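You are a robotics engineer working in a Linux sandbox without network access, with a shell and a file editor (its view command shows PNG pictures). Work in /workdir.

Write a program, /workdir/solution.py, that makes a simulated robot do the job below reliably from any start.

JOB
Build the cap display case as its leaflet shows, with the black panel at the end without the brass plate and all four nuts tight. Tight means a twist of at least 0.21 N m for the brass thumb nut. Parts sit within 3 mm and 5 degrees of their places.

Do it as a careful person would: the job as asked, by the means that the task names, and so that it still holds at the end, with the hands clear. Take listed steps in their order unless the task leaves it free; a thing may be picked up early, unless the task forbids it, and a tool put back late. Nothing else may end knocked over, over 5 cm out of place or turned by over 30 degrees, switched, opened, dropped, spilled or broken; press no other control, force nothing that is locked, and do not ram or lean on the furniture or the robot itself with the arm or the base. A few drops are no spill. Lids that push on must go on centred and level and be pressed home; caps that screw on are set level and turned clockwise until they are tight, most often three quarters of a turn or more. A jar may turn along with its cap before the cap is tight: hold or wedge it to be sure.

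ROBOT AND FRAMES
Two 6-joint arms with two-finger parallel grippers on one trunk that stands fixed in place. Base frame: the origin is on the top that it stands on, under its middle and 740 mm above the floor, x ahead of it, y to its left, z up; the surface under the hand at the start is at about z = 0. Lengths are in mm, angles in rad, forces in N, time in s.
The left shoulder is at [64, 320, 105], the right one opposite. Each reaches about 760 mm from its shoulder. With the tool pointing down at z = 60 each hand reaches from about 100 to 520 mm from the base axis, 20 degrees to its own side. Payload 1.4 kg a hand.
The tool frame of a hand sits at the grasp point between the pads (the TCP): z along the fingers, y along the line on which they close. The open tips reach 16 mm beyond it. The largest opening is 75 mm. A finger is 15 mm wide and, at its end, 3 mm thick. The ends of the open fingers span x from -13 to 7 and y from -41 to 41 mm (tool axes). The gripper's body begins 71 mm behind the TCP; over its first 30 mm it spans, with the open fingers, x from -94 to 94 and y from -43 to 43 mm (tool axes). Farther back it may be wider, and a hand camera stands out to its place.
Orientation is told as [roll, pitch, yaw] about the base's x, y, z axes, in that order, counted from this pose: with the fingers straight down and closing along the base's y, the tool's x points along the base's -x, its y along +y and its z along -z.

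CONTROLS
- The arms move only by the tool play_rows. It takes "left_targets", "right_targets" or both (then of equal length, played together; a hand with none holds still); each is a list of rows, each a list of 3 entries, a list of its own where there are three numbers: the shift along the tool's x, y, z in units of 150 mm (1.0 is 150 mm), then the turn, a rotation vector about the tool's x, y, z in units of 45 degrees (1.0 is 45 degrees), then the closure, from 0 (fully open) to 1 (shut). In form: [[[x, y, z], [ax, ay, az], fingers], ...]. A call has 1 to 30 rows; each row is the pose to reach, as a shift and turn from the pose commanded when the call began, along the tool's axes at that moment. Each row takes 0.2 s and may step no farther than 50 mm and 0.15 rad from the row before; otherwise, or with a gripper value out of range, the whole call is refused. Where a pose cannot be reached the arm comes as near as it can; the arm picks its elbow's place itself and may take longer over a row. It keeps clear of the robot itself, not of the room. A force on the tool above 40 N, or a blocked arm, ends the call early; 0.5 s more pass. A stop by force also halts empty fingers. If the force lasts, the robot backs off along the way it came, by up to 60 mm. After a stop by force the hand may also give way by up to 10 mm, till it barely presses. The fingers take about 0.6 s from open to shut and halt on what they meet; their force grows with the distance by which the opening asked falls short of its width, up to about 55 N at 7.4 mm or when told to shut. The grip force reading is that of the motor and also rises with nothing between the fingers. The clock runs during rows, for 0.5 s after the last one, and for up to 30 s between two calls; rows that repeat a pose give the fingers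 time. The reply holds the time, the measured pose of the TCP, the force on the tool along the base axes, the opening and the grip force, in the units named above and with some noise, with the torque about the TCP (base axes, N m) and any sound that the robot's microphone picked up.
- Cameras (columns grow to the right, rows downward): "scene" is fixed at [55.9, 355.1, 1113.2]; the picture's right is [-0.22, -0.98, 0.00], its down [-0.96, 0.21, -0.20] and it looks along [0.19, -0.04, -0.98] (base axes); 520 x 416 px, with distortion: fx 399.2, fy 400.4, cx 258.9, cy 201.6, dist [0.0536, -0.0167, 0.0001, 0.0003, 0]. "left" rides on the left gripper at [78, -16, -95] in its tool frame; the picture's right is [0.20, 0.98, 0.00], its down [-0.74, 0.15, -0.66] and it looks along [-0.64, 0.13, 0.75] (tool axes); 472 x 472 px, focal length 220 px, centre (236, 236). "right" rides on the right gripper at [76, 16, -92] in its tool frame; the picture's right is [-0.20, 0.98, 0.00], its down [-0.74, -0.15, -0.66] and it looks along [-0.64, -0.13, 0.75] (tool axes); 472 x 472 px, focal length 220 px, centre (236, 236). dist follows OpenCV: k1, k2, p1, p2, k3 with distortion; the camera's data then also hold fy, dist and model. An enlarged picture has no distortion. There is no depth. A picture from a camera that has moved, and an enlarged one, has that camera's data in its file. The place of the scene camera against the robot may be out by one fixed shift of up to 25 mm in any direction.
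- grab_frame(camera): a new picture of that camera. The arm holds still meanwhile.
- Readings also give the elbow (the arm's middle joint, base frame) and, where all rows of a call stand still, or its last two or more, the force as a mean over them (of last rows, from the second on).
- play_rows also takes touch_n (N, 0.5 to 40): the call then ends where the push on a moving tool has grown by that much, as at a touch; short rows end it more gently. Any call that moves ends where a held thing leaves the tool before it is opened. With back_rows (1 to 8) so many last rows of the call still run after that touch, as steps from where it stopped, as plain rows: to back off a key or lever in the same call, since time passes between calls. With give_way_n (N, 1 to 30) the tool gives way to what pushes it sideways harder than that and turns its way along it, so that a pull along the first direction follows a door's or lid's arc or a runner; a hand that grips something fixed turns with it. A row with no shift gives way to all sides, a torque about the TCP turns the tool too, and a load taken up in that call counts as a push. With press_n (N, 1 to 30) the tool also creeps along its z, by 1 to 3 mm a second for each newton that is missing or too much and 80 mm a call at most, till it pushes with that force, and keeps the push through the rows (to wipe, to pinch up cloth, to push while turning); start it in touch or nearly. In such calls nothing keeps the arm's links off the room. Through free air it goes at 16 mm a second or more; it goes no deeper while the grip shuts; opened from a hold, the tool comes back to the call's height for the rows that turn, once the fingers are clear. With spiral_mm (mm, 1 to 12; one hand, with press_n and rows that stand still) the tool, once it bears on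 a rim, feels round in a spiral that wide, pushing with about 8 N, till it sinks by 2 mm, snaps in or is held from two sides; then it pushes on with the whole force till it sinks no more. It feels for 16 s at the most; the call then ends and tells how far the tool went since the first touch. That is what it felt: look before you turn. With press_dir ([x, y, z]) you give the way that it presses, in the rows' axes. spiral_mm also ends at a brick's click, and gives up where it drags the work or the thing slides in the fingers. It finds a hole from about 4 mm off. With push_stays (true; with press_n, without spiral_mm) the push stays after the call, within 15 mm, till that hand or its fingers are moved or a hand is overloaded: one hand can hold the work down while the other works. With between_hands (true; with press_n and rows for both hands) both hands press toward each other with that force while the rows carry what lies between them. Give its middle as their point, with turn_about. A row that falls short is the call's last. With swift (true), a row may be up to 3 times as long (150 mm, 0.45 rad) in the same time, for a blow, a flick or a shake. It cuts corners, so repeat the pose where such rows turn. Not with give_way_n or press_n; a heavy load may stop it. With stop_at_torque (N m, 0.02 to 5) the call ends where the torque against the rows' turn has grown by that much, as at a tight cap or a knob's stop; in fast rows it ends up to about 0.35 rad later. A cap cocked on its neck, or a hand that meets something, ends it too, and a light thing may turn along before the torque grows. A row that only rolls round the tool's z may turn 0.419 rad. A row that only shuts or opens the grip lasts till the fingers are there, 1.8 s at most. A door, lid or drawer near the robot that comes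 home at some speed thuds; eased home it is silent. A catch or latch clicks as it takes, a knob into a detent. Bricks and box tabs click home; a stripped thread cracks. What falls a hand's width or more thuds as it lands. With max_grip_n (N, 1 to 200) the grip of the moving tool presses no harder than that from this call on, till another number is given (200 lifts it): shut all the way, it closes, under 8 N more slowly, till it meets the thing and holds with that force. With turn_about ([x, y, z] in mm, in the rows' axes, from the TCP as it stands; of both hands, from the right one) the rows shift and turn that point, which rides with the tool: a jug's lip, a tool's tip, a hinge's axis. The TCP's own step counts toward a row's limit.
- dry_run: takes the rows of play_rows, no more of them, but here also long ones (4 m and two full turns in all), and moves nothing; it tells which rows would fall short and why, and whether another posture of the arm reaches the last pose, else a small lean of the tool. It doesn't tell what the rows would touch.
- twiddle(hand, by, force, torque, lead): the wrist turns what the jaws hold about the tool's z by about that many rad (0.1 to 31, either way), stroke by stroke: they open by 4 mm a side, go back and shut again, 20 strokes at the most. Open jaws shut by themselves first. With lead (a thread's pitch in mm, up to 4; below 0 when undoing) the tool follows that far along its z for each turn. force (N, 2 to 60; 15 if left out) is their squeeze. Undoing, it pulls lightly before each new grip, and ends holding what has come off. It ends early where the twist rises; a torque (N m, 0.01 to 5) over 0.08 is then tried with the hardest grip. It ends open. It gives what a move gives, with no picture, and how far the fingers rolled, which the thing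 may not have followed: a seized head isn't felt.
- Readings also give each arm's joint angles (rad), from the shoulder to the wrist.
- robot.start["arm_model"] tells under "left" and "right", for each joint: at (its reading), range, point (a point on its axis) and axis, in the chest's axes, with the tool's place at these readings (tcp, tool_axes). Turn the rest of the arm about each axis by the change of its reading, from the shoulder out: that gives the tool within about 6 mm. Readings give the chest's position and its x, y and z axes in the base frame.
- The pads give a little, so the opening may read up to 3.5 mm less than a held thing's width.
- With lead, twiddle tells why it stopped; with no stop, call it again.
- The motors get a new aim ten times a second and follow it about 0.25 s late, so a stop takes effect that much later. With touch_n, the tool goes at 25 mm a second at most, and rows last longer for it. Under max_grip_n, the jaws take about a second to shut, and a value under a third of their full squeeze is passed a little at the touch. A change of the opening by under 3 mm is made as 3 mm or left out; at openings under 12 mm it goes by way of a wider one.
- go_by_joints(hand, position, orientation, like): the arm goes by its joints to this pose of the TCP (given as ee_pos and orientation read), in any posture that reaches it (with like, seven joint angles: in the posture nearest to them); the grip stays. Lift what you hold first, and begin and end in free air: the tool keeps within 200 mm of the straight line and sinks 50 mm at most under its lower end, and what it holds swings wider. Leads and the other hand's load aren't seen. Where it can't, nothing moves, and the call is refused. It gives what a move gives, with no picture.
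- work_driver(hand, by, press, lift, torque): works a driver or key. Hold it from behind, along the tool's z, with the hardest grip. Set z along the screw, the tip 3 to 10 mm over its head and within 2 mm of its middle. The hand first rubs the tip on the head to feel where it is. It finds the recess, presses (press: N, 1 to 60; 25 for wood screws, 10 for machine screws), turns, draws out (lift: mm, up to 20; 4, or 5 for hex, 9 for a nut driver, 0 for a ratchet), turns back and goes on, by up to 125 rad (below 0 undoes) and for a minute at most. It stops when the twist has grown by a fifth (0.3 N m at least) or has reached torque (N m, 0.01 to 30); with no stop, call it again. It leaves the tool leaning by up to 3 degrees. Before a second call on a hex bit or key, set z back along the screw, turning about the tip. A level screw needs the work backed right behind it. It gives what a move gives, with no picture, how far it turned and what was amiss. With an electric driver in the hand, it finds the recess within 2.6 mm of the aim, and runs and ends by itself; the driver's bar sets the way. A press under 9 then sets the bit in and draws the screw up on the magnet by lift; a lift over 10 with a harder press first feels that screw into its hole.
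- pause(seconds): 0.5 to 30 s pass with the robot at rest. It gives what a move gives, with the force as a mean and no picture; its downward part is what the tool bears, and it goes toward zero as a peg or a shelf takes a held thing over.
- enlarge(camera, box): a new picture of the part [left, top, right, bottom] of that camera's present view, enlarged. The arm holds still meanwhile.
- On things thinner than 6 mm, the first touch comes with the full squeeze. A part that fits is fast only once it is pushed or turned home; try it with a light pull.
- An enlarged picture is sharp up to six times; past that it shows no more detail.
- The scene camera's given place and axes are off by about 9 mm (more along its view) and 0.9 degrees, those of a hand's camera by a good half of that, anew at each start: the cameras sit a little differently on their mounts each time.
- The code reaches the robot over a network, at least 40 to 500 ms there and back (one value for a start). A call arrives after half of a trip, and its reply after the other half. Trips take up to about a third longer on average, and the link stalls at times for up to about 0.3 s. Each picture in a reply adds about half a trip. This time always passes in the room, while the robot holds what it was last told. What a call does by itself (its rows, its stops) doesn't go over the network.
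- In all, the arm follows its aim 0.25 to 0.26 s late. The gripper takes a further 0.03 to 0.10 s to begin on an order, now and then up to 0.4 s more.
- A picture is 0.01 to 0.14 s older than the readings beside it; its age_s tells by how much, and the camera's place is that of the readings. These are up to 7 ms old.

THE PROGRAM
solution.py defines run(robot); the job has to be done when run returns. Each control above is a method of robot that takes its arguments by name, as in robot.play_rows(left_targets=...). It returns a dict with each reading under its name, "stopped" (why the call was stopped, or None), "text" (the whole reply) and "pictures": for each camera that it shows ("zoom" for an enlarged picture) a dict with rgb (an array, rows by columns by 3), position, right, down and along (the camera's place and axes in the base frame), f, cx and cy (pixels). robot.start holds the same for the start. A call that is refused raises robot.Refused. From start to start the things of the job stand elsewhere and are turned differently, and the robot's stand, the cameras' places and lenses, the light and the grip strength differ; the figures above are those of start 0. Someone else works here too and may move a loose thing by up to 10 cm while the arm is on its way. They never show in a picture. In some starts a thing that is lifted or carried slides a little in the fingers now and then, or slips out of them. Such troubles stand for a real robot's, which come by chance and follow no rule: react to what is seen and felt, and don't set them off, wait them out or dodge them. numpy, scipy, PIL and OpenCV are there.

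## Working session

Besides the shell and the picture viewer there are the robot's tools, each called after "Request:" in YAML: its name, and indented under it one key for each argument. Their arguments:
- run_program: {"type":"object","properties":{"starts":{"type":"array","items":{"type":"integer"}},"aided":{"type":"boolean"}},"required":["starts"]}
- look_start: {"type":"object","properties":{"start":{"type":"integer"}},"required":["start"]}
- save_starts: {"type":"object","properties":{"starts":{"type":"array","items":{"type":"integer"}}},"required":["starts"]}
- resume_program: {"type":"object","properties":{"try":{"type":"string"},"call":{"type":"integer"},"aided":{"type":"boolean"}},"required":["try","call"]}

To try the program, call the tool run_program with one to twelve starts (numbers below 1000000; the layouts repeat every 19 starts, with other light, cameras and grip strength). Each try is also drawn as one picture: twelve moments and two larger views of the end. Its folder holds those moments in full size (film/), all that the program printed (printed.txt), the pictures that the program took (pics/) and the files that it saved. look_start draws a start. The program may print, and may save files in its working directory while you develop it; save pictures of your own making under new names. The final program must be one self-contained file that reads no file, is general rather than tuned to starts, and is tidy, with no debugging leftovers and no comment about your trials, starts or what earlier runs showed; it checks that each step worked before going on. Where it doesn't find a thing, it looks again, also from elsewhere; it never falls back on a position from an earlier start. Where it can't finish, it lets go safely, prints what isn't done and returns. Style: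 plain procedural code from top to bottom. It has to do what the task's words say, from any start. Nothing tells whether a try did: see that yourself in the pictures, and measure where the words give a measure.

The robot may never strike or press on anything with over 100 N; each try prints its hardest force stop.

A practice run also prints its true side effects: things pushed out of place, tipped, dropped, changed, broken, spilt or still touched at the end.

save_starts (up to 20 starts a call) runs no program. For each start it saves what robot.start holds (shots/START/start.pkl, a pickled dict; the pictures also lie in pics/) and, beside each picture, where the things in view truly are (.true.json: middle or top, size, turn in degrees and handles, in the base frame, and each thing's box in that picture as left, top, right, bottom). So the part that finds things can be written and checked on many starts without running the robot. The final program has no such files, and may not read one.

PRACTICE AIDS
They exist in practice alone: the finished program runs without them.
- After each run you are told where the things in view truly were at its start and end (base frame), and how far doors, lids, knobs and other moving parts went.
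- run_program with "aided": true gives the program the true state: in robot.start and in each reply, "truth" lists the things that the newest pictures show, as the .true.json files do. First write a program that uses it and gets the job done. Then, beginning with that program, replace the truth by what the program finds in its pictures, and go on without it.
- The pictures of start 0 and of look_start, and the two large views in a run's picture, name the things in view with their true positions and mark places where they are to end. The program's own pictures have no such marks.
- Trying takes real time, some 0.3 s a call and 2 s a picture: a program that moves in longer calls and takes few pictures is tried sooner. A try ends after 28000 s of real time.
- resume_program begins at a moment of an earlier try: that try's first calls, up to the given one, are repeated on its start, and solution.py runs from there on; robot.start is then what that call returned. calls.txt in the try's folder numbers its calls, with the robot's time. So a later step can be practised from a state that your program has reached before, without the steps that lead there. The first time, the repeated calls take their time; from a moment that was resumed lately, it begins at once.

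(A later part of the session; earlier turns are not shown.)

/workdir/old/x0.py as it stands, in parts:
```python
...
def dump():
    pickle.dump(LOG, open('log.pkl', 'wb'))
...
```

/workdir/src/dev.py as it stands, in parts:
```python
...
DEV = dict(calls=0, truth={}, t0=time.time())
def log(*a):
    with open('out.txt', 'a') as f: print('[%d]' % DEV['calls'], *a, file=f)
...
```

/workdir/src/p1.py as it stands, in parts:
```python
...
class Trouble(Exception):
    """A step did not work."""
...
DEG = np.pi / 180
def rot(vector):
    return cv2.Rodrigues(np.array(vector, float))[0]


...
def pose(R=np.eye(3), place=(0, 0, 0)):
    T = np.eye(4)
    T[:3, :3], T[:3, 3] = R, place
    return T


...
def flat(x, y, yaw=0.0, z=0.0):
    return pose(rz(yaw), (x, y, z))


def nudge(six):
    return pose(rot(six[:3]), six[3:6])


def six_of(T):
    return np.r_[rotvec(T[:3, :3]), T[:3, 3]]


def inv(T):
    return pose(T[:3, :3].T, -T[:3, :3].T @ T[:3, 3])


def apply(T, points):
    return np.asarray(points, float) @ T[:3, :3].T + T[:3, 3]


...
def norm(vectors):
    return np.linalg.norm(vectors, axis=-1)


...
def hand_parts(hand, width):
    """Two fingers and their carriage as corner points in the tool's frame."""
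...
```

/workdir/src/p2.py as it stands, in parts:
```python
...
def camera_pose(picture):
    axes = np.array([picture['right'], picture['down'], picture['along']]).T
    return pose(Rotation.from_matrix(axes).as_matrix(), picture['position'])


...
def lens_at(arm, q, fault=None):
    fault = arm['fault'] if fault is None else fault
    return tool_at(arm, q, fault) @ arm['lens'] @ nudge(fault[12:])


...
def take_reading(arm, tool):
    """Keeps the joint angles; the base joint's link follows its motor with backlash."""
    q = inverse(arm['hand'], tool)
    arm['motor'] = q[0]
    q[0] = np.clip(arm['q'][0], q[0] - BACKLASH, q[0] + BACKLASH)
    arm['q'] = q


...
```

Request:
run_program:
  starts: [1,3,4,9,11,17]
  aided: true

```text
start 1: the program ran to its end; ended at 412 s after 283 calls; force stops 0; side effects: none; picture: runs/011_start1/film.png
truly, at the start (base frame, mm): case plinth middle [328.0, 215.0, 79.0], turned -89.0 degrees; slotted post middle [221.0, 636.0, 76.0], turned -111.0 degrees; slotted post middle [281.0, 613.0, 76.0], turned -111.0 degrees; slotted post middle [198.0, 576.0, 76.0], turned -111.0 degrees; slotted post middle [258.0, 553.0, 76.0], turned -111.0 degrees; short panel middle [339.0, 369.0, 68.0], turned -5.0 degrees; back panel middle [341.0, 406.0, 68.0], turned -5.0 degrees; long panel middle [344.0, 444.0, 68.0], turned -5.0 degrees; long panel middle [348.0, 481.0, 67.0], turned -5.0 degrees; cap block middle [436.0, 589.0, 41.0], turned -87.0 degrees; case lid middle [340.0, -69.0, 14.0], turned -87.0 degrees; brass thumb nut middle [125.0, -197.0, 7.0], turned -10.0 degrees; brass thumb nut middle [178.0, -245.0, 7.0], turned 161.0 degrees; brass thumb nut middle [446.0, -306.0, 7.0], turned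 87.0 degrees; brass thumb nut middle [497.0, -305.0, 7.0], turned 12.0 degrees; button tin middle [388.0, -425.0, 13.0], turned -90.0 degrees
truly, at the end (base frame, mm): case plinth middle [328.0, 215.0, 79.0], turned -89.0 degrees; slotted post middle [221.0, 636.0, 76.0], turned -111.0 degrees; slotted post middle [281.0, 613.0, 76.0], turned -111.0 degrees; slotted post middle [198.0, 576.0, 76.0], turned -111.0 degrees; slotted post middle [258.0, 553.0, 76.0], turned -111.0 degrees; short panel middle [339.0, 369.0, 68.0], turned -5.0 degrees; back panel middle [341.0, 406.0, 68.0], turned -5.0 degrees; long panel middle [344.0, 444.0, 68.0], turned -5.0 degrees; long panel middle [348.0, 481.0, 67.0], turned -5.0 degrees; cap block middle [436.0, 589.0, 41.0], turned -87.0 degrees; case lid middle [340.0, -69.0, 14.0], turned -87.0 degrees; brass thumb nut middle [125.0, -197.0, 7.0], turned -10.0 degrees; brass thumb nut middle [178.0, -245.0, 7.0], turned 161.0 degrees; brass thumb nut middle [446.0, -306.0, 7.0], turned 87.0 degrees; brass thumb nut middle [497.0, -305.0, 7.0], turned 12.0 degrees; cotton reel middle [235.0, -500.0, 21.0], turned 90.0 degrees
283 170.58121967315674 6.821882918 None

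start 3: the program ran to its end; ended at 329 s after 285 calls; force stops 0; side effects: none; picture: runs/011_start3/film.png
truly, at the start (base frame, mm): case plinth middle [332.0, 221.0, 79.0], turned -88.0 degrees; slotted post middle [143.0, 631.0, 76.0], turned -104.0 degrees; slotted post middle [205.0, 615.0, 76.0], turned -104.0 degrees; slotted post middle [128.0, 569.0, 76.0], turned -104.0 degrees; slotted post middle [190.0, 553.0, 76.0], turned -104.0 degrees; short panel middle [350.0, 376.0, 68.0], turned 3.0 degrees; back panel middle [348.0, 414.0, 68.0], turned 3.0 degrees; long panel middle [346.0, 452.0, 68.0], turned 3.0 degrees; long panel middle [344.0, 490.0, 68.0], turned 3.0 degrees; cap block middle [369.0, 616.0, 41.0], turned -65.0 degrees; case lid middle [336.0, -40.0, 14.0], turned -89.0 degrees; brass thumb nut middle [266.0, -344.0, 7.0], turned -29.0 degrees; brass thumb nut middle [247.0, -203.0, 7.0], turned 135.0 degrees; brass thumb nut middle [315.0, -238.0, 7.0], turned 91.0 degrees; brass thumb nut middle [564.0, -258.0, 7.0], turned -128.0 degrees; post holder middle [166.0, 592.0, 14.0], turned -104.0 degrees
truly, at the end (base frame, mm): case plinth middle [332.0, 221.0, 79.0], turned -88.0 degrees; slotted post middle [143.0, 631.0, 76.0], turned -104.0 degrees; slotted post middle [205.0, 615.0, 76.0], turned -104.0 degrees; slotted post middle [128.0, 569.0, 76.0], turned -104.0 degrees; slotted post middle [190.0, 553.0, 76.0], turned -104.0 degrees; short panel middle [350.0, 376.0, 68.0], turned 3.0 degrees; back panel middle [348.0, 414.0, 68.0], turned 3.0 degrees; long panel middle [346.0, 452.0, 68.0], turned 3.0 degrees; long panel middle [344.0, 490.0, 68.0], turned 3.0 degrees; cap block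 middle [369.0, 616.0, 41.0], turned -65.0 degrees; case lid middle [336.0, -40.0, 14.0], turned -89.0 degrees; brass thumb nut middle [266.0, -344.0, 7.0], turned -29.0 degrees; brass thumb nut middle [247.0, -203.0, 7.0], turned 135.0 degrees; brass thumb nut middle [315.0, -238.0, 7.0], turned 91.0 degrees; brass thumb nut middle [564.0, -258.0, 7.0], turned -128.0 degrees; cotton reel middle [235.0, -500.0, 21.0], turned 90.0 degrees
285 152.19657969474792 6.817096178 None

start 4: the program ran to its end; ended at 365 s after 286 calls; force stops 0; side effects: none; picture: runs/011_start4/film.png
truly, at the start (base frame, mm): case plinth middle [313.0, 264.0, 79.0], turned -92.0 degrees; slotted post middle [176.0, 698.0, 76.0], turned -88.0 degrees; slotted post middle [240.0, 701.0, 76.0], turned -88.0 degrees; slotted post middle [178.0, 634.0, 76.0], turned -88.0 degrees; slotted post middle [242.0, 637.0, 76.0], turned -88.0 degrees; short panel middle [404.0, 432.0, 68.0], turned -3.0 degrees; back panel middle [407.0, 470.0, 68.0], turned -3.0 degrees; long panel middle [409.0, 508.0, 68.0], turned -3.0 degrees; long panel middle [411.0, 545.0, 68.0], turned -3.0 degrees; cap block middle [584.0, 654.0, 41.0], turned 173.0 degrees; case lid middle [316.0, -4.0, 14.0], turned -95.0 degrees; brass thumb nut middle [261.0, -182.0, 7.0], turned 7.0 degrees; brass thumb nut middle [413.0, -275.0, 7.0], turned 17.0 degrees; brass thumb nut middle [354.0, -166.0, 7.0], turned -147.0 degrees; brass thumb nut middle [506.0, -193.0, 7.0], turned 23.0 degrees; button tin middle [388.0, -375.0, 13.0], turned -90.0 degrees
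truly, at the end (base frame, mm): case plinth middle [313.0, 264.0, 79.0], turned -92.0 degrees; slotted post middle [176.0, 698.0, 76.0], turned -88.0 degrees; slotted post middle [240.0, 701.0, 76.0], turned -88.0 degrees; slotted post middle [178.0, 634.0, 76.0], turned -88.0 degrees; slotted post middle [242.0, 637.0, 76.0], turned -88.0 degrees; short panel middle [404.0, 432.0, 68.0], turned -3.0 degrees; back panel middle [407.0, 470.0, 68.0], turned -3.0 degrees; long panel middle [409.0, 508.0, 68.0], turned -3.0 degrees; long panel middle [411.0, 545.0, 68.0], turned -3.0 degrees; cap block middle [584.0, 654.0, 41.0], turned 173.0 degrees; case lid middle [316.0, -4.0, 14.0], turned -95.0 degrees; brass thumb nut middle [261.0, -182.0, 7.0], turned 7.0 degrees; brass thumb nut middle [413.0, -275.0, 7.0], turned 17.0 degrees; brass thumb nut middle [354.0, -166.0, 7.0], turned -147.0 degrees; brass thumb nut middle [506.0, -193.0, 7.0], turned 23.0 degrees; cotton reel middle [235.0, -450.0, 21.0], turned 90.0 degrees
286 161.12508010864258 6.749137578 None

start 9: the program ran to its end; ended at 395 s after 286 calls; force stops 0; side effects: none; picture: runs/011_start9/film.png
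truly, at the start (base frame, mm): case plinth middle [332.0, 215.0, 79.0], turned -89.0 degrees; slotted post middle [302.0, 639.0, 76.0], turned -102.0 degrees; slotted post middle [364.0, 626.0, 76.0], turned -102.0 degrees; slotted post middle [289.0, 576.0, 76.0], turned -102.0 degrees; slotted post middle [351.0, 563.0, 76.0], turned -102.0 degrees; short panel middle [315.0, 374.0, 68.0], turned 0.0 degrees; back panel middle [315.0, 412.0, 68.0], turned 0.0 degrees; long panel middle [315.0, 450.0, 68.0], turned 0.0 degrees; long panel middle [315.0, 488.0, 68.0], turned 0.0 degrees; cap block middle [526.0, 604.0, 41.0], turned 16.0 degrees; case lid middle [341.0, -66.0, 14.0], turned -90.0 degrees; brass thumb nut middle [244.0, -225.0, 7.0], turned 1.0 degrees; brass thumb nut middle [383.0, -239.0, 7.0], turned 63.0 degrees; brass thumb nut middle [320.0, -326.0, 7.0], turned -29.0 degrees; brass thumb nut middle [519.0, -227.0, 7.0], turned 102.0 degrees; post holder middle [327.0, 601.0, 14.0], turned -102.0 degrees
truly, at the end (base frame, mm): case plinth middle [332.0, 215.0, 79.0], turned -89.0 degrees; slotted post middle [302.0, 639.0, 76.0], turned -102.0 degrees; slotted post middle [364.0, 626.0, 76.0], turned -102.0 degrees; slotted post middle [289.0, 576.0, 76.0], turned -102.0 degrees; slotted post middle [351.0, 563.0, 76.0], turned -102.0 degrees; short panel middle [315.0, 374.0, 68.0], turned 0.0 degrees; back panel middle [315.0, 412.0, 68.0], turned 0.0 degrees; long panel middle [315.0, 450.0, 68.0], turned 0.0 degrees; long panel middle [315.0, 488.0, 68.0], turned 0.0 degrees; cap block middle [526.0, 604.0, 41.0], turned 16.0 degrees; case lid middle [341.0, -66.0, 14.0], turned -90.0 degrees; brass thumb nut middle [244.0,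 -225.0, 7.0], turned 1.0 degrees; brass thumb nut middle [383.0, -239.0, 7.0], turned 63.0 degrees; brass thumb nut middle [320.0, -326.0, 7.0], turned -29.0 degrees; brass thumb nut middle [519.0, -227.0, 7.0], turned 102.0 degrees; cotton reel middle [235.0, -500.0, 21.0], turned 90.0 degrees
286 165.0250358581543 6.831408619 None

start 11: the program ran to its end; ended at 340 s after 283 calls; force stops 0; side effects: none; picture: runs/011_start11/film.png
truly, at the start (base frame, mm): case plinth middle [339.0, 157.0, 79.0], turned -92.0 degrees; slotted post middle [186.0, 575.0, 76.0], turned -91.0 degrees; slotted post middle [250.0, 575.0, 76.0], turned -91.0 degrees; slotted post middle [185.0, 511.0, 76.0], turned -91.0 degrees; slotted post middle [249.0, 511.0, 76.0], turned -91.0 degrees; short panel middle [307.0, 316.0, 67.0], turned 1.0 degrees; back panel middle [306.0, 348.0, 68.0], turned 1.0 degrees; long panel middle [306.0, 386.0, 68.0], turned 1.0 degrees; long panel middle [305.0, 424.0, 68.0], turned 1.0 degrees; cap block middle [402.0, 558.0, 41.0], turned 79.0 degrees; case lid middle [303.0, -107.0, 14.0], turned -93.0 degrees; brass thumb nut middle [248.0, -322.0, 7.0], turned 23.0 degrees; brass thumb nut middle [268.0, -267.0, 7.0], turned 108.0 degrees; brass thumb nut middle [351.0, -283.0, 7.0], turned 93.0 degrees; brass thumb nut middle [513.0, -262.0, 7.0], turned -65.0 degrees; panel holder middle [306.0, 369.0, 14.0], turned -89.0 degrees
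truly, at the end (base frame, mm): case plinth middle [339.0, 157.0, 79.0], turned -92.0 degrees; slotted post middle [186.0, 575.0, 76.0], turned -91.0 degrees; slotted post middle [250.0, 575.0, 76.0], turned -91.0 degrees; slotted post middle [185.0, 511.0, 76.0], turned -91.0 degrees; slotted post middle [249.0, 511.0, 76.0], turned -91.0 degrees; short panel middle [307.0, 316.0, 67.0], turned 1.0 degrees; back panel middle [306.0, 348.0, 68.0], turned 1.0 degrees; long panel middle [306.0, 386.0, 68.0], turned 1.0 degrees; long panel middle [305.0, 424.0, 68.0], turned 1.0 degrees; cap block middle [402.0, 558.0, 41.0], turned 79.0 degrees; case lid middle [303.0, -107.0, 14.0], turned -93.0 degrees; brass thumb nut middle [268.0, -267.0, 7.0], turned 108.0 degrees; brass thumb nut middle [351.0, -283.0, 7.0], turned 93.0 degrees; brass thumb nut middle [513.0, -262.0, 7.0], turned -65.0 degrees; cotton reel middle [235.0, -550.0, 21.0], turned 90.0 degrees; thimble middle [235.0, -475.0, 11.0], turned -90.0 degrees
283 155.22961926460266 6.756594766 None

start 17: the program ran to its end; ended at 376 s after 285 calls; force stops 0; side effects: none; picture: runs/011_start17/film.png
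truly, at the start (base frame, mm): case plinth middle [323.0, 311.0, 79.0], turned -92.0 degrees; slotted post middle [95.0, 590.0, 76.0], turned -84.0 degrees; slotted post middle [159.0, 597.0, 76.0], turned -84.0 degrees; slotted post middle [102.0, 527.0, 76.0], turned -84.0 degrees; slotted post middle [166.0, 534.0, 76.0], turned -84.0 degrees; short panel middle [379.0, 479.0, 68.0], turned 3.0 degrees; back panel middle [377.0, 517.0, 68.0], turned 3.0 degrees; long panel middle [375.0, 555.0, 68.0], turned 3.0 degrees; long panel middle [373.0, 593.0, 68.0], turned 3.0 degrees; cap block middle [507.0, 716.0, 41.0], turned 77.0 degrees; case lid middle [355.0, 45.0, 14.0], turned -90.0 degrees; brass thumb nut middle [122.0, -93.0, 7.0], turned 86.0 degrees; brass thumb nut middle [322.0, -164.0, 7.0], turned 165.0 degrees; brass thumb nut middle [297.0, -219.0, 7.0], turned -137.0 degrees; brass thumb nut middle [380.0, -187.0, 7.0], turned 31.0 degrees; button tin middle [388.0, -325.0, 13.0], turned -90.0 degrees
truly, at the end (base frame, mm): case plinth middle [323.0, 311.0, 79.0], turned -92.0 degrees; slotted post middle [95.0, 590.0, 76.0], turned -84.0 degrees; slotted post middle [159.0, 597.0, 76.0], turned -84.0 degrees; slotted post middle [102.0, 527.0, 76.0], turned -84.0 degrees; slotted post middle [166.0, 534.0, 76.0], turned -84.0 degrees; short panel middle [379.0, 479.0, 68.0], turned 3.0 degrees; back panel middle [377.0, 517.0, 68.0], turned 3.0 degrees; long panel middle [375.0, 555.0, 68.0], turned 3.0 degrees; long panel middle [373.0, 593.0, 68.0], turned 3.0 degrees; cap block middle [507.0, 716.0, 41.0], turned 77.0 degrees; case lid middle [355.0, 45.0, 14.0], turned -90.0 degrees; brass thumb nut middle [122.0, -93.0, 7.0],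 turned 86.0 degrees; brass thumb nut middle [322.0, -164.0, 7.0], turned 165.0 degrees; brass thumb nut middle [297.0, -219.0, 7.0], turned -137.0 degrees; brass thumb nut middle [380.0, -187.0, 7.0], turned 31.0 degrees; post holder middle [131.0, 562.0, 14.0], turned -84.0 degrees
285 162.38171648979187 6.691060846 None
```

```bash
cd /workdir; cat runs/010_start0/out.txt; cat > lab.py <<'E'
import sys,pickle,glob,time
sys.path.insert(0,'/workdir')
import numpy as np,cv2
from PIL import Image
np.set_printoptions(precision=2,suppress=True,linewidth=200)
def load_src(*names):
    g={}
    for n in names: exec(compile(open(f'/workdir/src/{n}.py').read(),f'/workdir/src/{n}.py','exec'),g)
    return g
def load(run):
    L=pickle.load(open(f'/workdir/runs/{run}/log.pkl','rb'))
    for l in L:
        for p in l['pics']: p['rgb']=cv2.imdecode(p['rgb'],1)
    return L
def bright(rgb,g=0.7): return np.ascontiguousarray((255*(rgb/255)**g).astype('uint8'))
def grid(ims,cols,out='/workdir/tmp/a.png',flip=True,scale=1):
    ims=[i if i.ndim==3 else np.dstack([i]*3) for i in ims]
    h=max(i.shape[0] for i in ims);w=max(i.shape[1] for i in ims)
    M=Image.new('RGB',(w*cols,h*((len(ims)+cols-1)//cols)))
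    for k,i in enumerate(ims): M.paste(Image.fromarray(np.ascontiguousarray(i[::-1,::-1] if flip else i)),(k%cols*w,k//cols*h))
    if scale!=1: M=M.resize((int(M.width*scale),int(M.height*scale)),Image.LANCZOS)
    M.save(out)
E
cat > tmp/v.py <<'E'
import sys;sys.path.insert(0,'.')
from lab import *
globals().update(load_src('p1','p2'))
L=load('010_start0');ims=[]
for l in [l for l in L if l['tag']=='mask']+[l for l in L if l['tag']=='cal'][0:1]+[l for l in L if l['tag']=='cal'][20:21]:
    p=l['pics'][0];im=bright(p['rgb'],.55)
    for P in hand_parts(l['hand'],l['width']):
        c=apply(inv(l['lens']),P);c[:,2]=np.maximum(c[:,2],1);uv=p['f']*c[:,:2]/c[:,2:]+236
        cv2.polylines(im,[cv2.convexHull(uv.astype(np.int32))],True,(0,255,0))
    ims.append(im)
grid([ims[i] for i in(6,1,2,7,3,5)],3)
E
python3 tmp/v.py
```

```text
[139] 50 49.9
[141] 25 25.1
[143] 0 0.0
[280] 50 49.9
[282] 25 25.1
[284] 0 0.0
```

View /workdir/tmp/a.png

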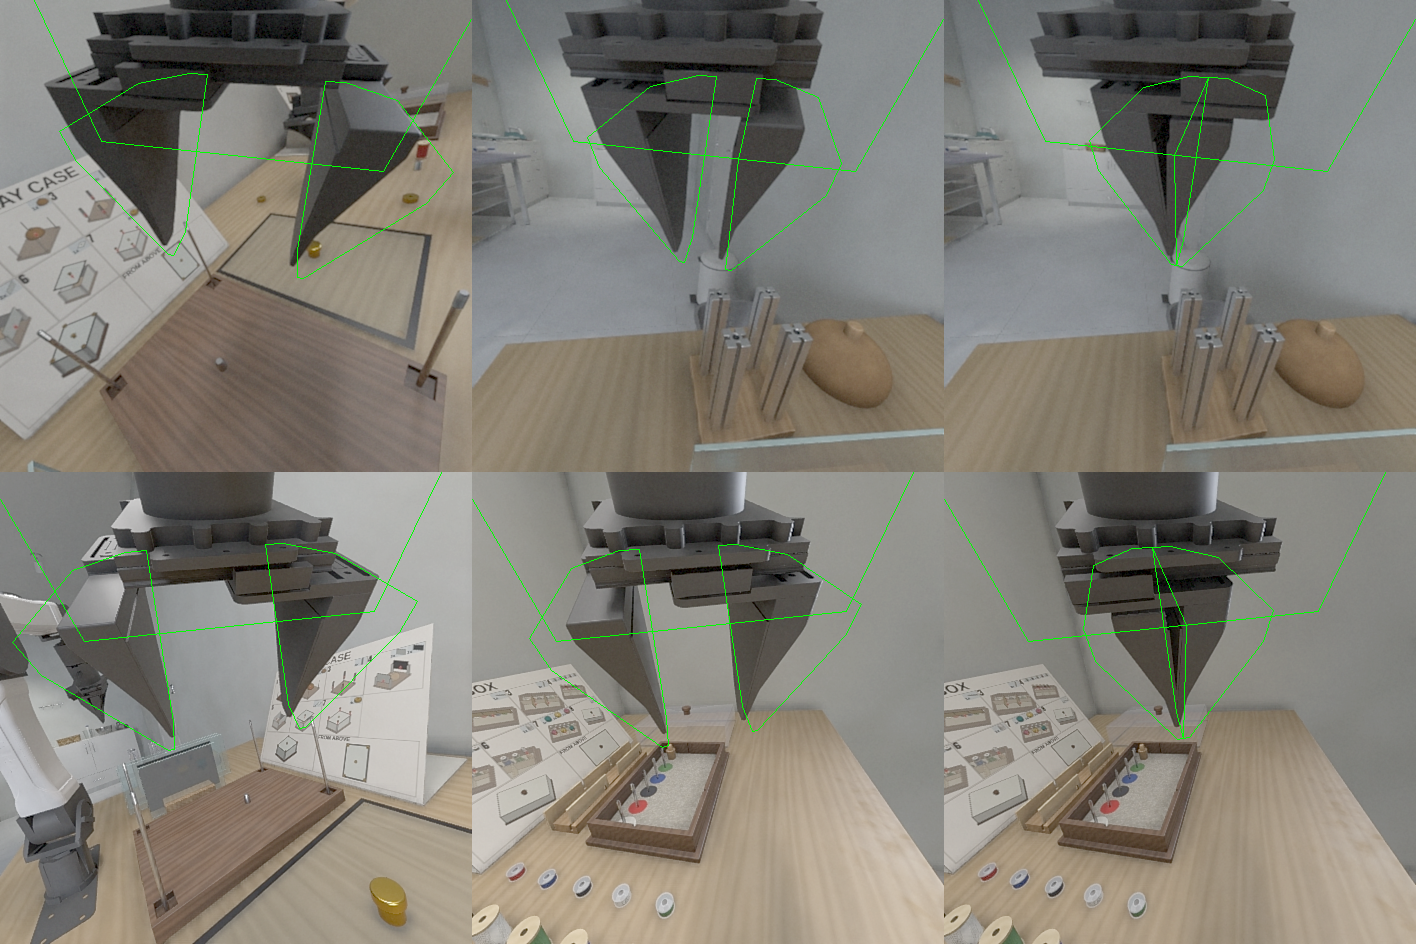

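```bash
cd /workdir; cat > src/p3.py <<'E'
# ---------------------------------------------------------------- pictures and edges

def project(picture, points):
    """Array coordinates of points that are given in the camera's frame."""
    depth = np.maximum(points[..., 2:], 1.0)
    return picture['f'] * points[..., :2] / depth + [picture['cx'] - 0.5, picture['cy'] - 0.5]


def hand_shadow(arm, picture):
    """Marks the pixels of the whole picture that the hand itself covers."""
    mask = np.zeros(picture['rgb'].shape[:2], np.uint8)
    for part in hand_parts(arm['hand'], arm['width'])[:2]:
        spots = project(picture, apply(inv(arm['lens'] @ nudge(arm['fault'][12:])), part))
        cv2.fillConvexPoly(mask, cv2.convexHull(spots.astype(np.int32)), 1)
    mask[340:, 40:-40] = 1
    return cv2.dilate(mask, np.ones((9, 9) if arm['fault'].any() else (27, 27))) > 0


def new_shot(arm, pictures):
    take_reading(arm, camera_pose(pictures[0]) @ inv(arm['lens']))
    return dict(pictures=pictures, q=arm['q'], eye=lens_at(arm, arm['q']), hidden=hand_shadow(arm, pictures[0]))


def shoot(arm, close_ups=()):
    """Takes a picture, and an enlarged one round each set of points in close_ups."""
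    robot, hand = arm['robot'], arm['hand']
    whole = robot.grab_frame(camera=hand)['pictures'][hand]
    shot = new_shot(arm, [whole])
    size = whole['rgb'].shape[0]
    for points in close_ups:
        seen = apply(inv(shot['eye']), points)
        spots = np.clip(project(whole, seen), 0, size)
        half = int(np.clip(np.ptp(spots, axis=0).max() / 2 + 12, size / 10, size / 3))
        u, v = np.clip((spots.min(0) + spots.max(0)) / 2, half, size - half).astype(int).tolist()
        if in_sight(shot, seen).any():
            box = [u - half, v - half, u + half, v + half]
            shot['pictures'].append(robot.enlarge(camera=hand, box=box)['pictures']['zoom'])
    return shot


def in_sight(shot, seen, picture=None):
    """Which points, given in the camera's frame, lie in the picture and are not behind the hand."""
    picture, last = picture or shot['pictures'][0], shot['hidden'].shape[0] - 1
    spots = project(picture, seen)
    u, v = np.moveaxis(np.clip(project(shot['pictures'][0], seen), 0, last).astype(int), -1, 0)
    return (seen[..., 2] > 20) & (spots.min(-1) > 3) & (spots.max(-1) < last - 3) & ~shot['hidden'][v, u]


def chain(points, closed=True):
    points = np.array(points, float)
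    return list(zip(points, np.roll(points, -1, 0)))[:None if closed else -1]


def rectangle(half_x, half_y, z, middle=(0, 0)):
    return chain([(middle[0] + x * half_x, middle[1] + y * half_y, z) for x, y in ((1, 1), (-1, 1), (-1, -1), (1, -1))])


def dots(lines, gap):
    """Points along the lines, with the lines' directions."""
    points, ways = [np.zeros((0, 3))], [np.zeros((0, 3))]
    for start, end in lines:
        count = int(np.clip(norm(end - start) / gap, 2, 40))
        points.append(start + np.linspace(0.5, count - 0.5, count)[:, None] / count * (end - start))
        ways.append(np.tile(end - start, (count, 1)))
    return np.vstack(points), np.vstack(ways)


def shape(lines=(), gap=3.0, turned=(), solids=()):
    """A thing's edges: straight lines; bodies turned about z, as (x, y, outline of radius and height,
    whether its creases show); and boxes (lowest and highest corner) that hide what is behind them."""
    return dict(straight=dots(lines, gap), turned=list(turned), solids=np.array(solids, float).reshape(-1, 2, 3))


def turned_edges(x, y, outline, creases, eye):
    """The rims and the silhouette of a turned body, seen from eye."""
    outline, eye = np.array(outline, float), eye - [x, y, 0]
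    far, bearing = norm(eye[:2]), np.arctan2(eye[1], eye[0])
    radius, z = outline[:-1].T
    rise, spread = np.diff(outline[:, 1]), np.diff(outline[:, 0])
    limit = np.clip((radius + spread * (eye[2] - z) / np.maximum(rise, 1e-6)) / far, -1, 1)
    facing = np.arccos(limit)
    lines, points, ways = [], [], []
    for k in np.flatnonzero((abs(limit) < 1) & (rise > 2)):
        for angle in (bearing - facing[k], bearing + facing[k]):
            lines.append([np.array([x + r * np.cos(angle), y + r * np.sin(angle), h]) for r, h in outline[k:k + 2]])
    for k in range(1, len(facing)):
        r, h = outline[k]
        angles = np.linspace(-np.pi, np.pi, int(np.clip(4 * r, 16, 120)), endpoint=False) + 0.01
        below, above = abs(angles) < facing[k - 1], abs(angles) < facing[k]
        angles = bearing + angles[(below | above) if creases else (below ^ above)]
        points.append(np.c_[x + r * np.cos(angles), y + r * np.sin(angles), np.full(len(angles), h)])
        ways.append(np.c_[-np.sin(angles), np.cos(angles), 0 * angles])
    sides = dots(lines, 3.0)
    return np.vstack(points + [sides[0]]), np.vstack(ways + [sides[1]])


def visible_edges(model, eye):
    parts = [model['straight']] + [turned_edges(*body, eye) for body in model['turned']]
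    points, ways = (np.vstack(part) for part in zip(*parts))
    rays = (eye - points)[:, None, None]
    cuts = (model['solids'] + [[0.3], [-0.3]] - points[:, None, None]) / np.where(abs(rays) < 1e-9, 1e-9, rays)
    enter, leave = cuts.min(2).max(2), cuts.max(2).min(2)
    free = ~((enter < leave) & (leave > 0) & (enter < 1)).any(1)
    return points[free], ways[free]


def find_edges(picture, seen, ways, reach):
    """Looks across each expected edge, reach pixels far.  Gives the planes through the camera in which
    the edges were found, scaled to pixels, and how clearly each was found (0 to 1)."""
    spots = project(picture, seen)
    along = ways[:, :2] - seen[:, :2] / seen[:, 2:] * ways[:, 2:]
    along /= norm(along)[:, None] + 1e-9
    across = np.c_[-along[:, 1], along[:, 0]]
    steps = np.arange(-np.ceil(reach.max()) - 2, np.ceil(reach.max()) + 2.1, 0.5)
    image, profile = picture['rgb'].astype(np.float32), 0
    for k in (-1.5, -0.5, 0.5, 1.5):
        grid = (spots[:, None] + steps[:, None] * across[:, None] + k * along[:, None]).astype(np.float32)
        profile = profile + cv2.remap(image, grid, None, cv2.INTER_LINEAR, borderMode=cv2.BORDER_REPLICATE)
    profile /= profile.mean((1, 2), keepdims=True) / 2 + 2 * image.mean() + 20
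    slope = ndimage.gaussian_filter1d(profile, 1.4, axis=1, order=1, mode='nearest')
    contrast = norm(slope @ np.array([[2 / 3, 6, 0], [2 / 3, -6, 4], [2 / 3, 0, -4]], np.float32))
    inner = contrast[:, 1:-1]
    peaks = (inner >= contrast[:, :-2]) & (inner > contrast[:, 2:]) & (abs(steps[1:-1]) < reach[:, None] + 0.5)
    score = peaks * np.minimum(inner, 0.15) * np.exp(-0.7 * (steps[1:-1] / reach[:, None]) ** 2)
    best, each = score.argmax(1) + 1, np.arange(len(seen))
    before, top, after = (contrast[each, best + k] for k in (-1, 0, 1))
    offset = steps[best] + np.clip(0.25 * (before - after) / np.minimum(before - 2 * top + after, -1e-9), -0.25, 0.25)
    found = seen[:, :2] / seen[:, 2:] * picture['f'] + offset[:, None] * across
    planes = np.c_[across * picture['f'], -(across * found).sum(1)]
    return planes, np.clip((top - 0.02) / 0.04, 0, 1) * (score.max(1) > 0)


def match_edges(shots, model, T, reach):
    """For each edge point of the model at T: the point, its plane in the world, mm per pixel, clearness."""
    rows = [np.zeros((0, 9))]
    for shot in shots:
        to_camera = inv(shot['eye']) @ T
        points, ways = visible_edges(model, inv(to_camera)[:3, 3])
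        seen = apply(to_camera, points)
        for picture in shot['pictures']:
            grain = np.maximum(seen[:, 2], 1) / picture['f']
            use = in_sight(shot, seen, picture) & (reach / grain < 22)
            if use.any():
                planes, clear = find_edges(picture, seen[use], ways[use] @ to_camera[:3, :3].T,
                                           np.maximum(reach / grain[use], 2.0))
                normals = planes @ shot['eye'][:3, :3].T / picture['f']
                rows.append(np.c_[points[use], normals, normals @ shot['eye'][:3, 3], grain[use], clear])
    return np.vstack(rows)


def fit(shots, model, guess, doubt, reaches, start=None):
    """Fits a thing's pose to its edges.  doubt is how far the guess may be out (turns and shifts in the
    thing's frame).  Gives the pose, the share of edge points that agree and the information matrix."""
    T, prior = guess if start is None else start, np.diag(1 / np.square(doubt))
    for reach in reaches:
        rows = match_edges(shots, model, T, reach)
        points, normals, (level, grain, clear) = rows[:, :3], rows[:, 3:6], rows[:, 6:].T
        noise = np.hypot(0.45 * grain, 0.2 if len(shots) == 1 else 0.45)
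        for width in (reach / 2, reach / 4, reach / 6, reach / 6):
            miss = (apply(T, points) * normals).sum(1) - level
            local = normals @ T[:3, :3]
            slopes = np.c_[np.cross(points, local), local]
            scale = np.maximum(noise, width)
            weight = 0.15 * clear / (scale ** 2 + miss ** 2)
            information = slopes.T @ (slopes * weight[:, None])
            pull = slopes.T @ (weight * miss) + prior @ six_of(inv(guess) @ T)
            T = T @ nudge(-np.linalg.solve(information + prior, pull))
    agree = (clear * (abs(miss) < 1.6 * noise)).sum() / (len(miss) + 10)
    return T, agree, information


E
cat > src/p4.py <<'E'
# ---------------------------------------------------------------- the kit

PLINTH_TOP, ROD_TOP = 24.0, 158.0
RODS = [(146.0, -98.0), (146.0, 98.0), (-146.0, -98.0), (-146.0, 98.0)]


def plinth_shape():
    lines = rectangle(164, 116, PLINTH_TOP)
    for rod in RODS:
        lines += rectangle(11.5, 11.5, PLINTH_TOP, rod)
    rods = [(*rod, [(2.5, 30), (2.5, 144), (3.0, 146), (3.0, 156)], False) for rod in RODS]
    return shape(lines, 4.0, rods)


E
cat > src/p5.py <<'E'
def calibrate(arm, shots, case, first):
    """Finds the errors of the arm's stand, joints and camera mount from pictures of the plinth.
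    The first arm fixes the frame, and gives the plinth's pose in it; the second is tied to that."""
    model = plinth_shape()
    doubt = np.r_[0.02, 0.02, 1e-5 if first else 0.1, [1e-3 if first else 40] * 2, 8, 1e-5, [0.05] * 5,
                  [0.01] * 3, [4] * 3, [100, 100, 0.2] if first else [1e-3, 1e-3, 1e-5]]
    values = np.zeros(21)

    def plinth_seen(x, shot):
        return inv(lens_at(arm, shot['q'], x[:18])) @ case @ flat(*x[18:])

    for swings, reaches in (((-0.06, 0, 0.06), (16, 9, 5)), ((0,), (6, 3, 1.5)), ((0,), (2.5, 1.2))):
        sightings = []
        for shot in shots:
            view = dict(shot, eye=np.eye(4), pictures=shot['pictures'][:1 if len(swings) > 1 else None])
            guess = plinth_seen(values, shot)
            fits = [fit([view], model, guess, [0.1] * 3 + [30] * 3, reaches, pose(rot([a, b, 0])) @ guess)
                    for a in swings for b in swings]
            T, agree, information = max(fits, key=lambda result: result[1])
            wobble = np.diag(np.square([0.0012] * 3 + [0.5] * 3))
            lever = np.block([[np.eye(3), np.zeros((3, 3))], [np.cross(np.eye(3), inv(T)[:3, 3]), np.eye(3)]])
            spread = np.linalg.inv(information + 1e-6 * np.eye(6)) + lever @ wobble @ lever.T
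            if agree > 0.4:
                sightings.append((shot, inv(T), np.linalg.inv(np.linalg.cholesky(spread))))
        if len(sightings) < 0.6 * len(shots):
            raise Trouble('the plinth was not seen well enough to calibrate the %s arm' % arm['hand'])

        def misses(x):
            return np.concatenate([root @ six_of(back @ plinth_seen(x, shot)) for shot, back, root in sightings] + [x / doubt])

        for width in (10, 2):
            result = least_squares(misses, values, loss='cauchy', f_scale=width, x_scale=doubt, max_nfev=8)
            values = result.x
        DEV['cal'] = (len(sightings), np.sqrt(np.mean(result.fun[:-21] ** 2)), np.median(abs(result.fun[:-21])), sightings, [six_of(plinth_seen(values, s) @ b) for s, b, _ in sightings])
    arm['fault'] = values[:18]
    return case @ flat(*values[18:])
E
cat >> lab.py <<'E'
RUNS=['010_start0','010_start8']+['011_start%d'%i for i in(1,3,4,9,11,17)]
def arms_shots(G,L,faults=None):
    arms={}
    for l in L:
        h=l['hand']
        arm=arms.setdefault(h,dict(hand=h,lens=l['lens'],fault=np.zeros(18) if faults is None else faults[h],load=np.zeros((0,3))))
        arm['width']=l['width'];arm['q']=l['q'].copy()
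        l['shot']=G['new_shot'](arm,l['pics'])
    return arms
def truths(L):
    t={}
    for l in L:
        for x in l['truth']:
            if all(np.hypot(*np.subtract(x['centre'],y['centre'])[:2])>3 for y in t.get(x['name'],[])): t.setdefault(x['name'],[]).append(x)
    return t
def overlay(G,shot,k,items,g=.7):
    p=shot['pictures'][k];im=bright(p['rgb'],g)
    for model,T in items:
        C=G['inv'](shot['eye'])@T;P,_=G['visible_edges'](model,G['inv'](C)[:3,3]);c=G['apply'](C,P)
        for u,v in np.round(G['project'](p,c[G['in_sight'](shot,c,p)])).astype(int): im[v,u]=(0,255,0)
    return im
E
cat > tmp/cal.py <<'E'
import sys;sys.path.insert(0,'.')
from lab import *
G=load_src('p1','p2','dev','p3','p4','p5');globals().update(G)
for run in RUNS[int(sys.argv[1])::2]:
    L=load(run);arms=arms_shots(G,L);t=truths(L)['case plinth'][0]
    case=flat(t['centre'][0]+8,t['centre'][1]-8,0);print(run)
    for h in arms:
        t0=time.time()
        case=calibrate(arms[h],[l['shot'] for l in L if l['hand']==h and l['tag']=='cal'],case,h=='left')
        c=DEV['cal'];f=arms[h]['fault'];E=np.array(c[4])
        print(h[0],c[0],'%.2f %.2f'%c[1:3],'%.1fs'%(time.time()-t0),f[:3]/DEG,f[3:6],f[7:12]/DEG,f[12:15]/DEG,f[15:],'|',np.median(abs(E),0)*1.48*np.r_[[57.3]*3,1,1,1])
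    pickle.dump(({h:a['fault'] for h,a in arms.items()},case),open(f'runs/{run}/cal.pkl','wb'))
E
export OMP_NUM_THREADS=1; python3 tmp/cal.py 0 > tmp/o0 2>&1 & python3 tmp/cal.py 1; wait; cat tmp/o0
```

```text
010_start8
l 18 1.47 0.55 4.7s [ 0.02 -0.63 -0.  ] [ 0.   -0.   -5.33] [ 0.41  0.46  2.92 -1.68  0.75] [ 0.01 -0.21 -0.26] [ 0.34  4.55 -0.81] | [0.12 0.16 0.11 0.82 0.77 0.78]
r 18 2.46 1.38 5.0s [-0.23 -0.82  0.66] [ -7.1   -2.4  -10.78] [-0.43  0.74  1.51 -0.58 -0.03] [0.62 0.38 0.22] [ 1.16 -4.78 -4.06] | [0.23 0.27 0.41 2.83 3.28 1.46]
011_start3
l 18 1.55 0.68 4.5s [-0.17 -0.28 -0.  ] [ 0.   -0.   -1.64] [ 0.18 -0.25 -1.    0.08 -0.14] [-0.7  -0.11  0.07] [-2.59 -3.02 -3.11] | [0.18 0.34 0.13 1.37 0.61 0.85]
r 17 2.86 1.49 4.9s [ 0.75  0.27 -0.44] [ 6.62 -2.41 -2.41] [ 3.37 -4.58  5.71 -0.21  2.92] [-0.24  0.48  0.13] [1.95 0.49 2.22] | [0.3  0.25 0.27 3.15 5.5  1.59]
011_start9
l 18 1.68 0.73 4.6s [ 0.09 -1.09 -0.  ] [ 0.   -0.   -4.48] [ 0.81  0.38  3.   -0.36  1.49] [-0.1  -0.11 -0.33] [ 2.62  0.92 -1.26] | [0.14 0.25 0.16 1.04 0.6  0.54]
010_start0
l 18 1.74 0.63 4.7s [-0.12 -0.9  -0.  ] [ 0.   -0.   -3.29] [ 0.77 -0.32  1.18  0.45  1.68] [-0.15  0.21  0.35] [-5.5  -3.51 -1.66] | [0.09 0.29 0.15 1.43 1.02 1.03]
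r 17 3.31 1.50 5.1s [-0.21  0.8   0.4 ] [-27.24 -11.91  15.78] [ 1.16 -1.09 -3.27 -1.03  0.39] [ 0.26 -0.04 -0.21] [ 2.2  -8.87 -4.46] | [0.46 0.31 0.25 2.8  2.84 1.33]
011_start1
l 18 1.62 0.88 4.5s [ 0.16 -0.33 -0.  ] [-0.   -0.   -0.48] [ 0.19 -0.15 -2.21 -2.16 -0.99] [-0.37  0.19  0.47] [-3.8  -0.07 -4.14] | [0.18 0.27 0.14 1.12 1.16 0.72]
r 18 1.52 0.64 4.9s [-0.45 -0.99 -0.28] [ 4.25 -1.97 -4.86] [ 0.7  -0.23 -0.55 -1.26  1.26] [-0.13  0.18  0.06] [0.99 5.76 8.39] | [0.12 0.14 0.07 0.52 0.54 0.1 ]
011_start4
l 17 1.79 0.79 4.7s [ 0.11 -0.43  0.  ] [-0.   -0.    0.88] [-0.09  0.9  -4.64  0.05 -2.13] [ 0.17 -0.36 -0.18] [-0.47  1.9   3.87] | [0.15 0.43 0.16 1.47 1.03 1.03]
r 18 2.78 1.36 5.0s [-0.64 -0.93 -0.36] [ 3.13 11.78 -8.59] [ 0.45 -0.81 -1.1  -1.84 -0.  ] [-0.31  0.39  0.46] [-1.34  6.03  1.8 ] | [0.22 0.16 0.16 1.52 3.7  1.11]
011_start11
l 16 2.49 1.45 4.8s [0.06 0.26 0.  ] [ 0.   -0.    4.77] [ 0.2   1.16 -0.28  1.61  1.06] [0.18 0.15 0.05] [-0.01  6.41  7.8 ] | [0.42 0.43 0.34 3.92 4.12 1.36]
r 18 1.37 0.71 5.0s [-0.39 -0.54  0.83] [ 12.61 -11.08  -7.94] [ 0.3  -0.55  2.25  0.53 -1.68] [-0.03  0.37  0.15] [ 5.41 -1.57 -2.69] | [0.11 0.12 0.06 0.74 0.57 0.47]Traceback (most recent call last):
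  File "/workdir/tmp/cal.py", line 9, in <module>
    case=calibrate(arms[h],[l['shot'] for l in L if l['hand']==h and l['tag']=='cal'],case,h=='left')
  File "/workdir/src/p5.py", line 26, in calibrate
    raise Trouble('the plinth was not seen well enough to calibrate the %s arm' % arm['hand'])
Trouble: the plinth was not seen well enough to calibrate the right arm
```

```bash
cd /workdir; cat > tmp/v.py <<'E'
import sys;sys.path.insert(0,'.')
from lab import *
G=load_src('p1','p2','dev','p3','p4','p5');globals().update(G)
ims=[]
for run,h,I in(('011_start11','left',(2,7,12)),('010_start0','right',(2,7,12))):
    F,case=pickle.load(open(f'runs/{run}/cal.pkl','rb'))
    L=load(run);arms=arms_shots(G,L,F);S=[l['shot'] for l in L if l['hand']==h and l['tag']=='cal']
    m=plinth_shape()
    for i in I:
        T,a,_=fit([S[i]],m,case,[.1]*3+[30]*3,(6,3,1.5,1.2));print(a,six_of(inv(case)@T))
        ims.append(overlay(G,S[i],1+i%2,[(m,T)]))
grid(ims,3)
E
python3 tmp/v.py
```

```text
0.8733132269233466 [ 0.01  0.   -0.01  0.51 -1.11  0.42]
0.6306894210412994 [ 0.02  0.01  0.03 -7.65  1.65  6.52]
0.6307051272389474 [ 0.    0.01 -0.   -3.92  1.26  1.73]
0.5151783971626283 [-0.01 -0.01  0.01  1.07 -2.47  3.43]
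0.86077000049528 [-0.01  0.01  0.    4.36  1.11  0.62]
0.8715540640629255 [-0.   -0.    0.   -1.78  0.73  0.83]
```

View /workdir/tmp/a.png

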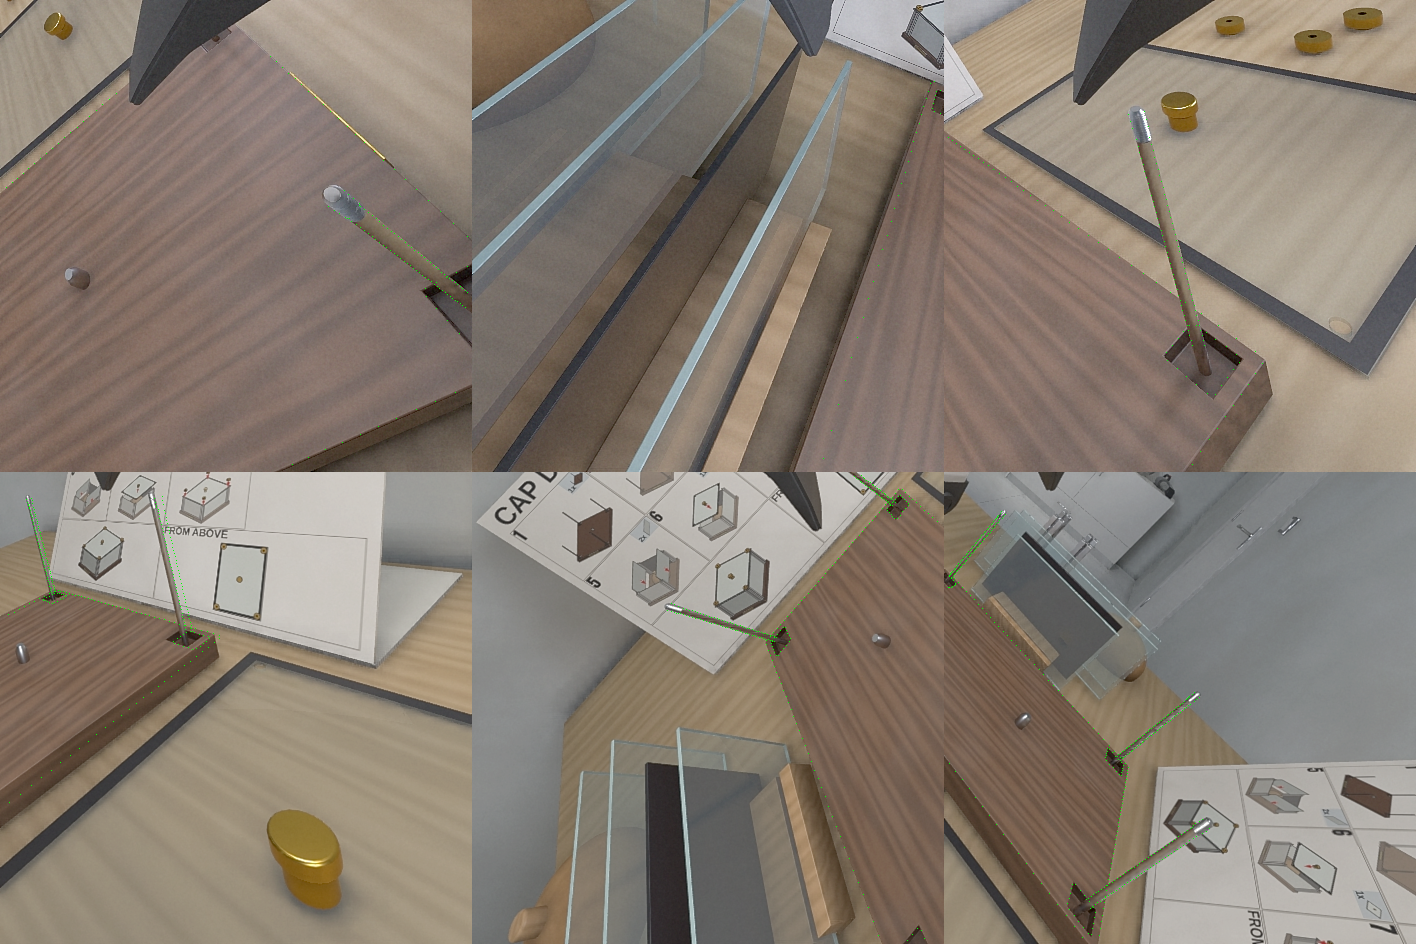

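```bash
cd /workdir; python3 - <<'E'
import re
s=open('src/p4.py').read()
s=s.replace("lines = rectangle(164, 116, PLINTH_TOP)\n","lines = rectangle(164, 116, PLINTH_TOP) + rectangle(164, 116, 0.3)\n").replace("return shape(lines, 4.0, rods)","return shape(lines, 4.0, rods, [[(-164, -116, -5), (164, 116, PLINTH_TOP)]])")
open('src/p4.py','w').write(s)
E
cat > tmp/v.py <<'E'
import sys;sys.path.insert(0,'.')
from lab import *
G=load_src('p1','p2','dev','p3','p4','p5');globals().update(G)
# residual statistics per edge group for well-fitted views
acc={}
for run,h in(('011_start11','right'),('011_start1','right'),('010_start8','left'),('011_start9','left')):
    F,case=pickle.load(open(f'runs/{run}/cal.pkl','rb'))
    L=load(run);arms=arms_shots(G,L,F);S=[l['shot'] for l in L if l['hand']==h and l['tag']=='cal']
    def mk(g):
        a,b,zt,zb,ra,rb,rr,pk,rt=g
        lines=rectangle(a,b,zt)+rectangle(a,b,zb);R=[(x*ra,y*rb) for x in(1,-1) for y in(1,-1)]
        for r in R: lines+=rectangle(pk,pk,zt,r)
        return shape(lines,4.0,[(*r,[(rr,30),(rr,144),(rt,146),(rt,156)],False) for r in R],[[(-a,-b,-15),(a,b,zt)]])
    g=np.array([164,116,24,0.,146,98,2.5,11.5,3]);Ts=[case]*len(S)
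    for rep in range(4):
        m=mk(g);R=[fit([s],m,case,[.1]*3+[30]*3,(3,2,1.2) if rep<2 else (1.2,),T) for s,T in zip(S,Ts)];Ts=[r[0] for r in R]
        A=[];b=[];good=[i for i in range(len(S)) if R[i][1]>.72]
        for n,i in enumerate(good):
            T=Ts[i];rows=match_edges([S[i]],m,T,2.5 if rep<2 else 1.2);P,N=rows[:,:3],rows[:,3:6];lev,gr,cl=rows[:,6:].T
            miss=(apply(T,P)*N).sum(1)-lev;lo=N@T[:3,:3];w=np.sqrt(cl/(np.hypot(.45*gr,.2)**2+miss**2))
            J=np.zeros((len(P),6*len(good)+9));J[:,6*n:6*n+6]=np.c_[np.cross(P,lo),lo];K=J[:,-9:];sg=np.sign(P)
            ox=abs(abs(P[:,0])-g[0])<.01;oy=abs(abs(P[:,1])-g[1])<.01;out=ox|oy;bot=out&(P[:,2]<10);rod=P[:,2]>26;pk=~out&~rod
            K[:,0]=ox*sg[:,0]*lo[:,0];K[:,1]=oy*sg[:,1]*lo[:,1];K[:,3]=bot*lo[:,2];K[:,4]=~out*sg[:,0]*lo[:,0];K[:,5]=~out*sg[:,1]*lo[:,1]
            d=P[:,:2]-sg[:,:2]*g[4:6];u=d/(norm(d)[:,None]+1e-9)
            K[:,6]=rod*(P[:,2]<144)*(u*lo[:,:2]).sum(1);K[:,8]=rod*(P[:,2]>146)*(u*lo[:,:2]).sum(1);K[:,7]=pk*(np.sign(d)*(abs(abs(d)-g[7])<.01)*lo[:,:2]).sum(1)
            K[:,4]=0
            A.append(J*w[:,None]);b.append(miss*w)
        A=np.vstack(A);b=np.hstack(b);x=-np.linalg.solve(A.T@A+1e-3*np.eye(A.shape[1]),A.T@b);g+=x[-9:]
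    print(run,h,len(good),g,np.round([r[1] for r in R],2))
E
python3 tmp/v.py
```

```text
011_start11 right 16 [163.96 116.02  24.     2.61 146.    98.     2.75  11.57   2.89] [0.84 0.87 0.87 0.82 0.85 0.81 0.7  0.88 0.88 0.79 0.86 0.85 0.88 0.88 0.84 0.85 0.88 0.55]
011_start1 right 17 [163.81 116.16  24.     3.06 146.    98.07   2.59  11.46   2.72] [0.62 0.81 0.81 0.88 0.83 0.81 0.81 0.79 0.84 0.83 0.83 0.81 0.82 0.8  0.83 0.82 0.82 0.82]
010_start8 left 17 [163.98 115.86  24.     2.33 146.    98.05   2.63  11.65   2.92] [0.9  0.57 0.91 0.93 0.82 0.79 0.88 0.93 0.88 0.88 0.89 0.87 0.87 0.87 0.92 0.88 0.94 0.9 ]Traceback (most recent call last):
  File "/workdir/tmp/v.py", line 7, in <module>
    F,case=pickle.load(open(f'runs/{run}/cal.pkl','rb'))
                       ~~~~^^^^^^^^^^^^^^^^^^^^^^^^^^^^
FileNotFoundError: [Errno 2] No such file or directory: 'runs/011_start9/cal.pkl'
```

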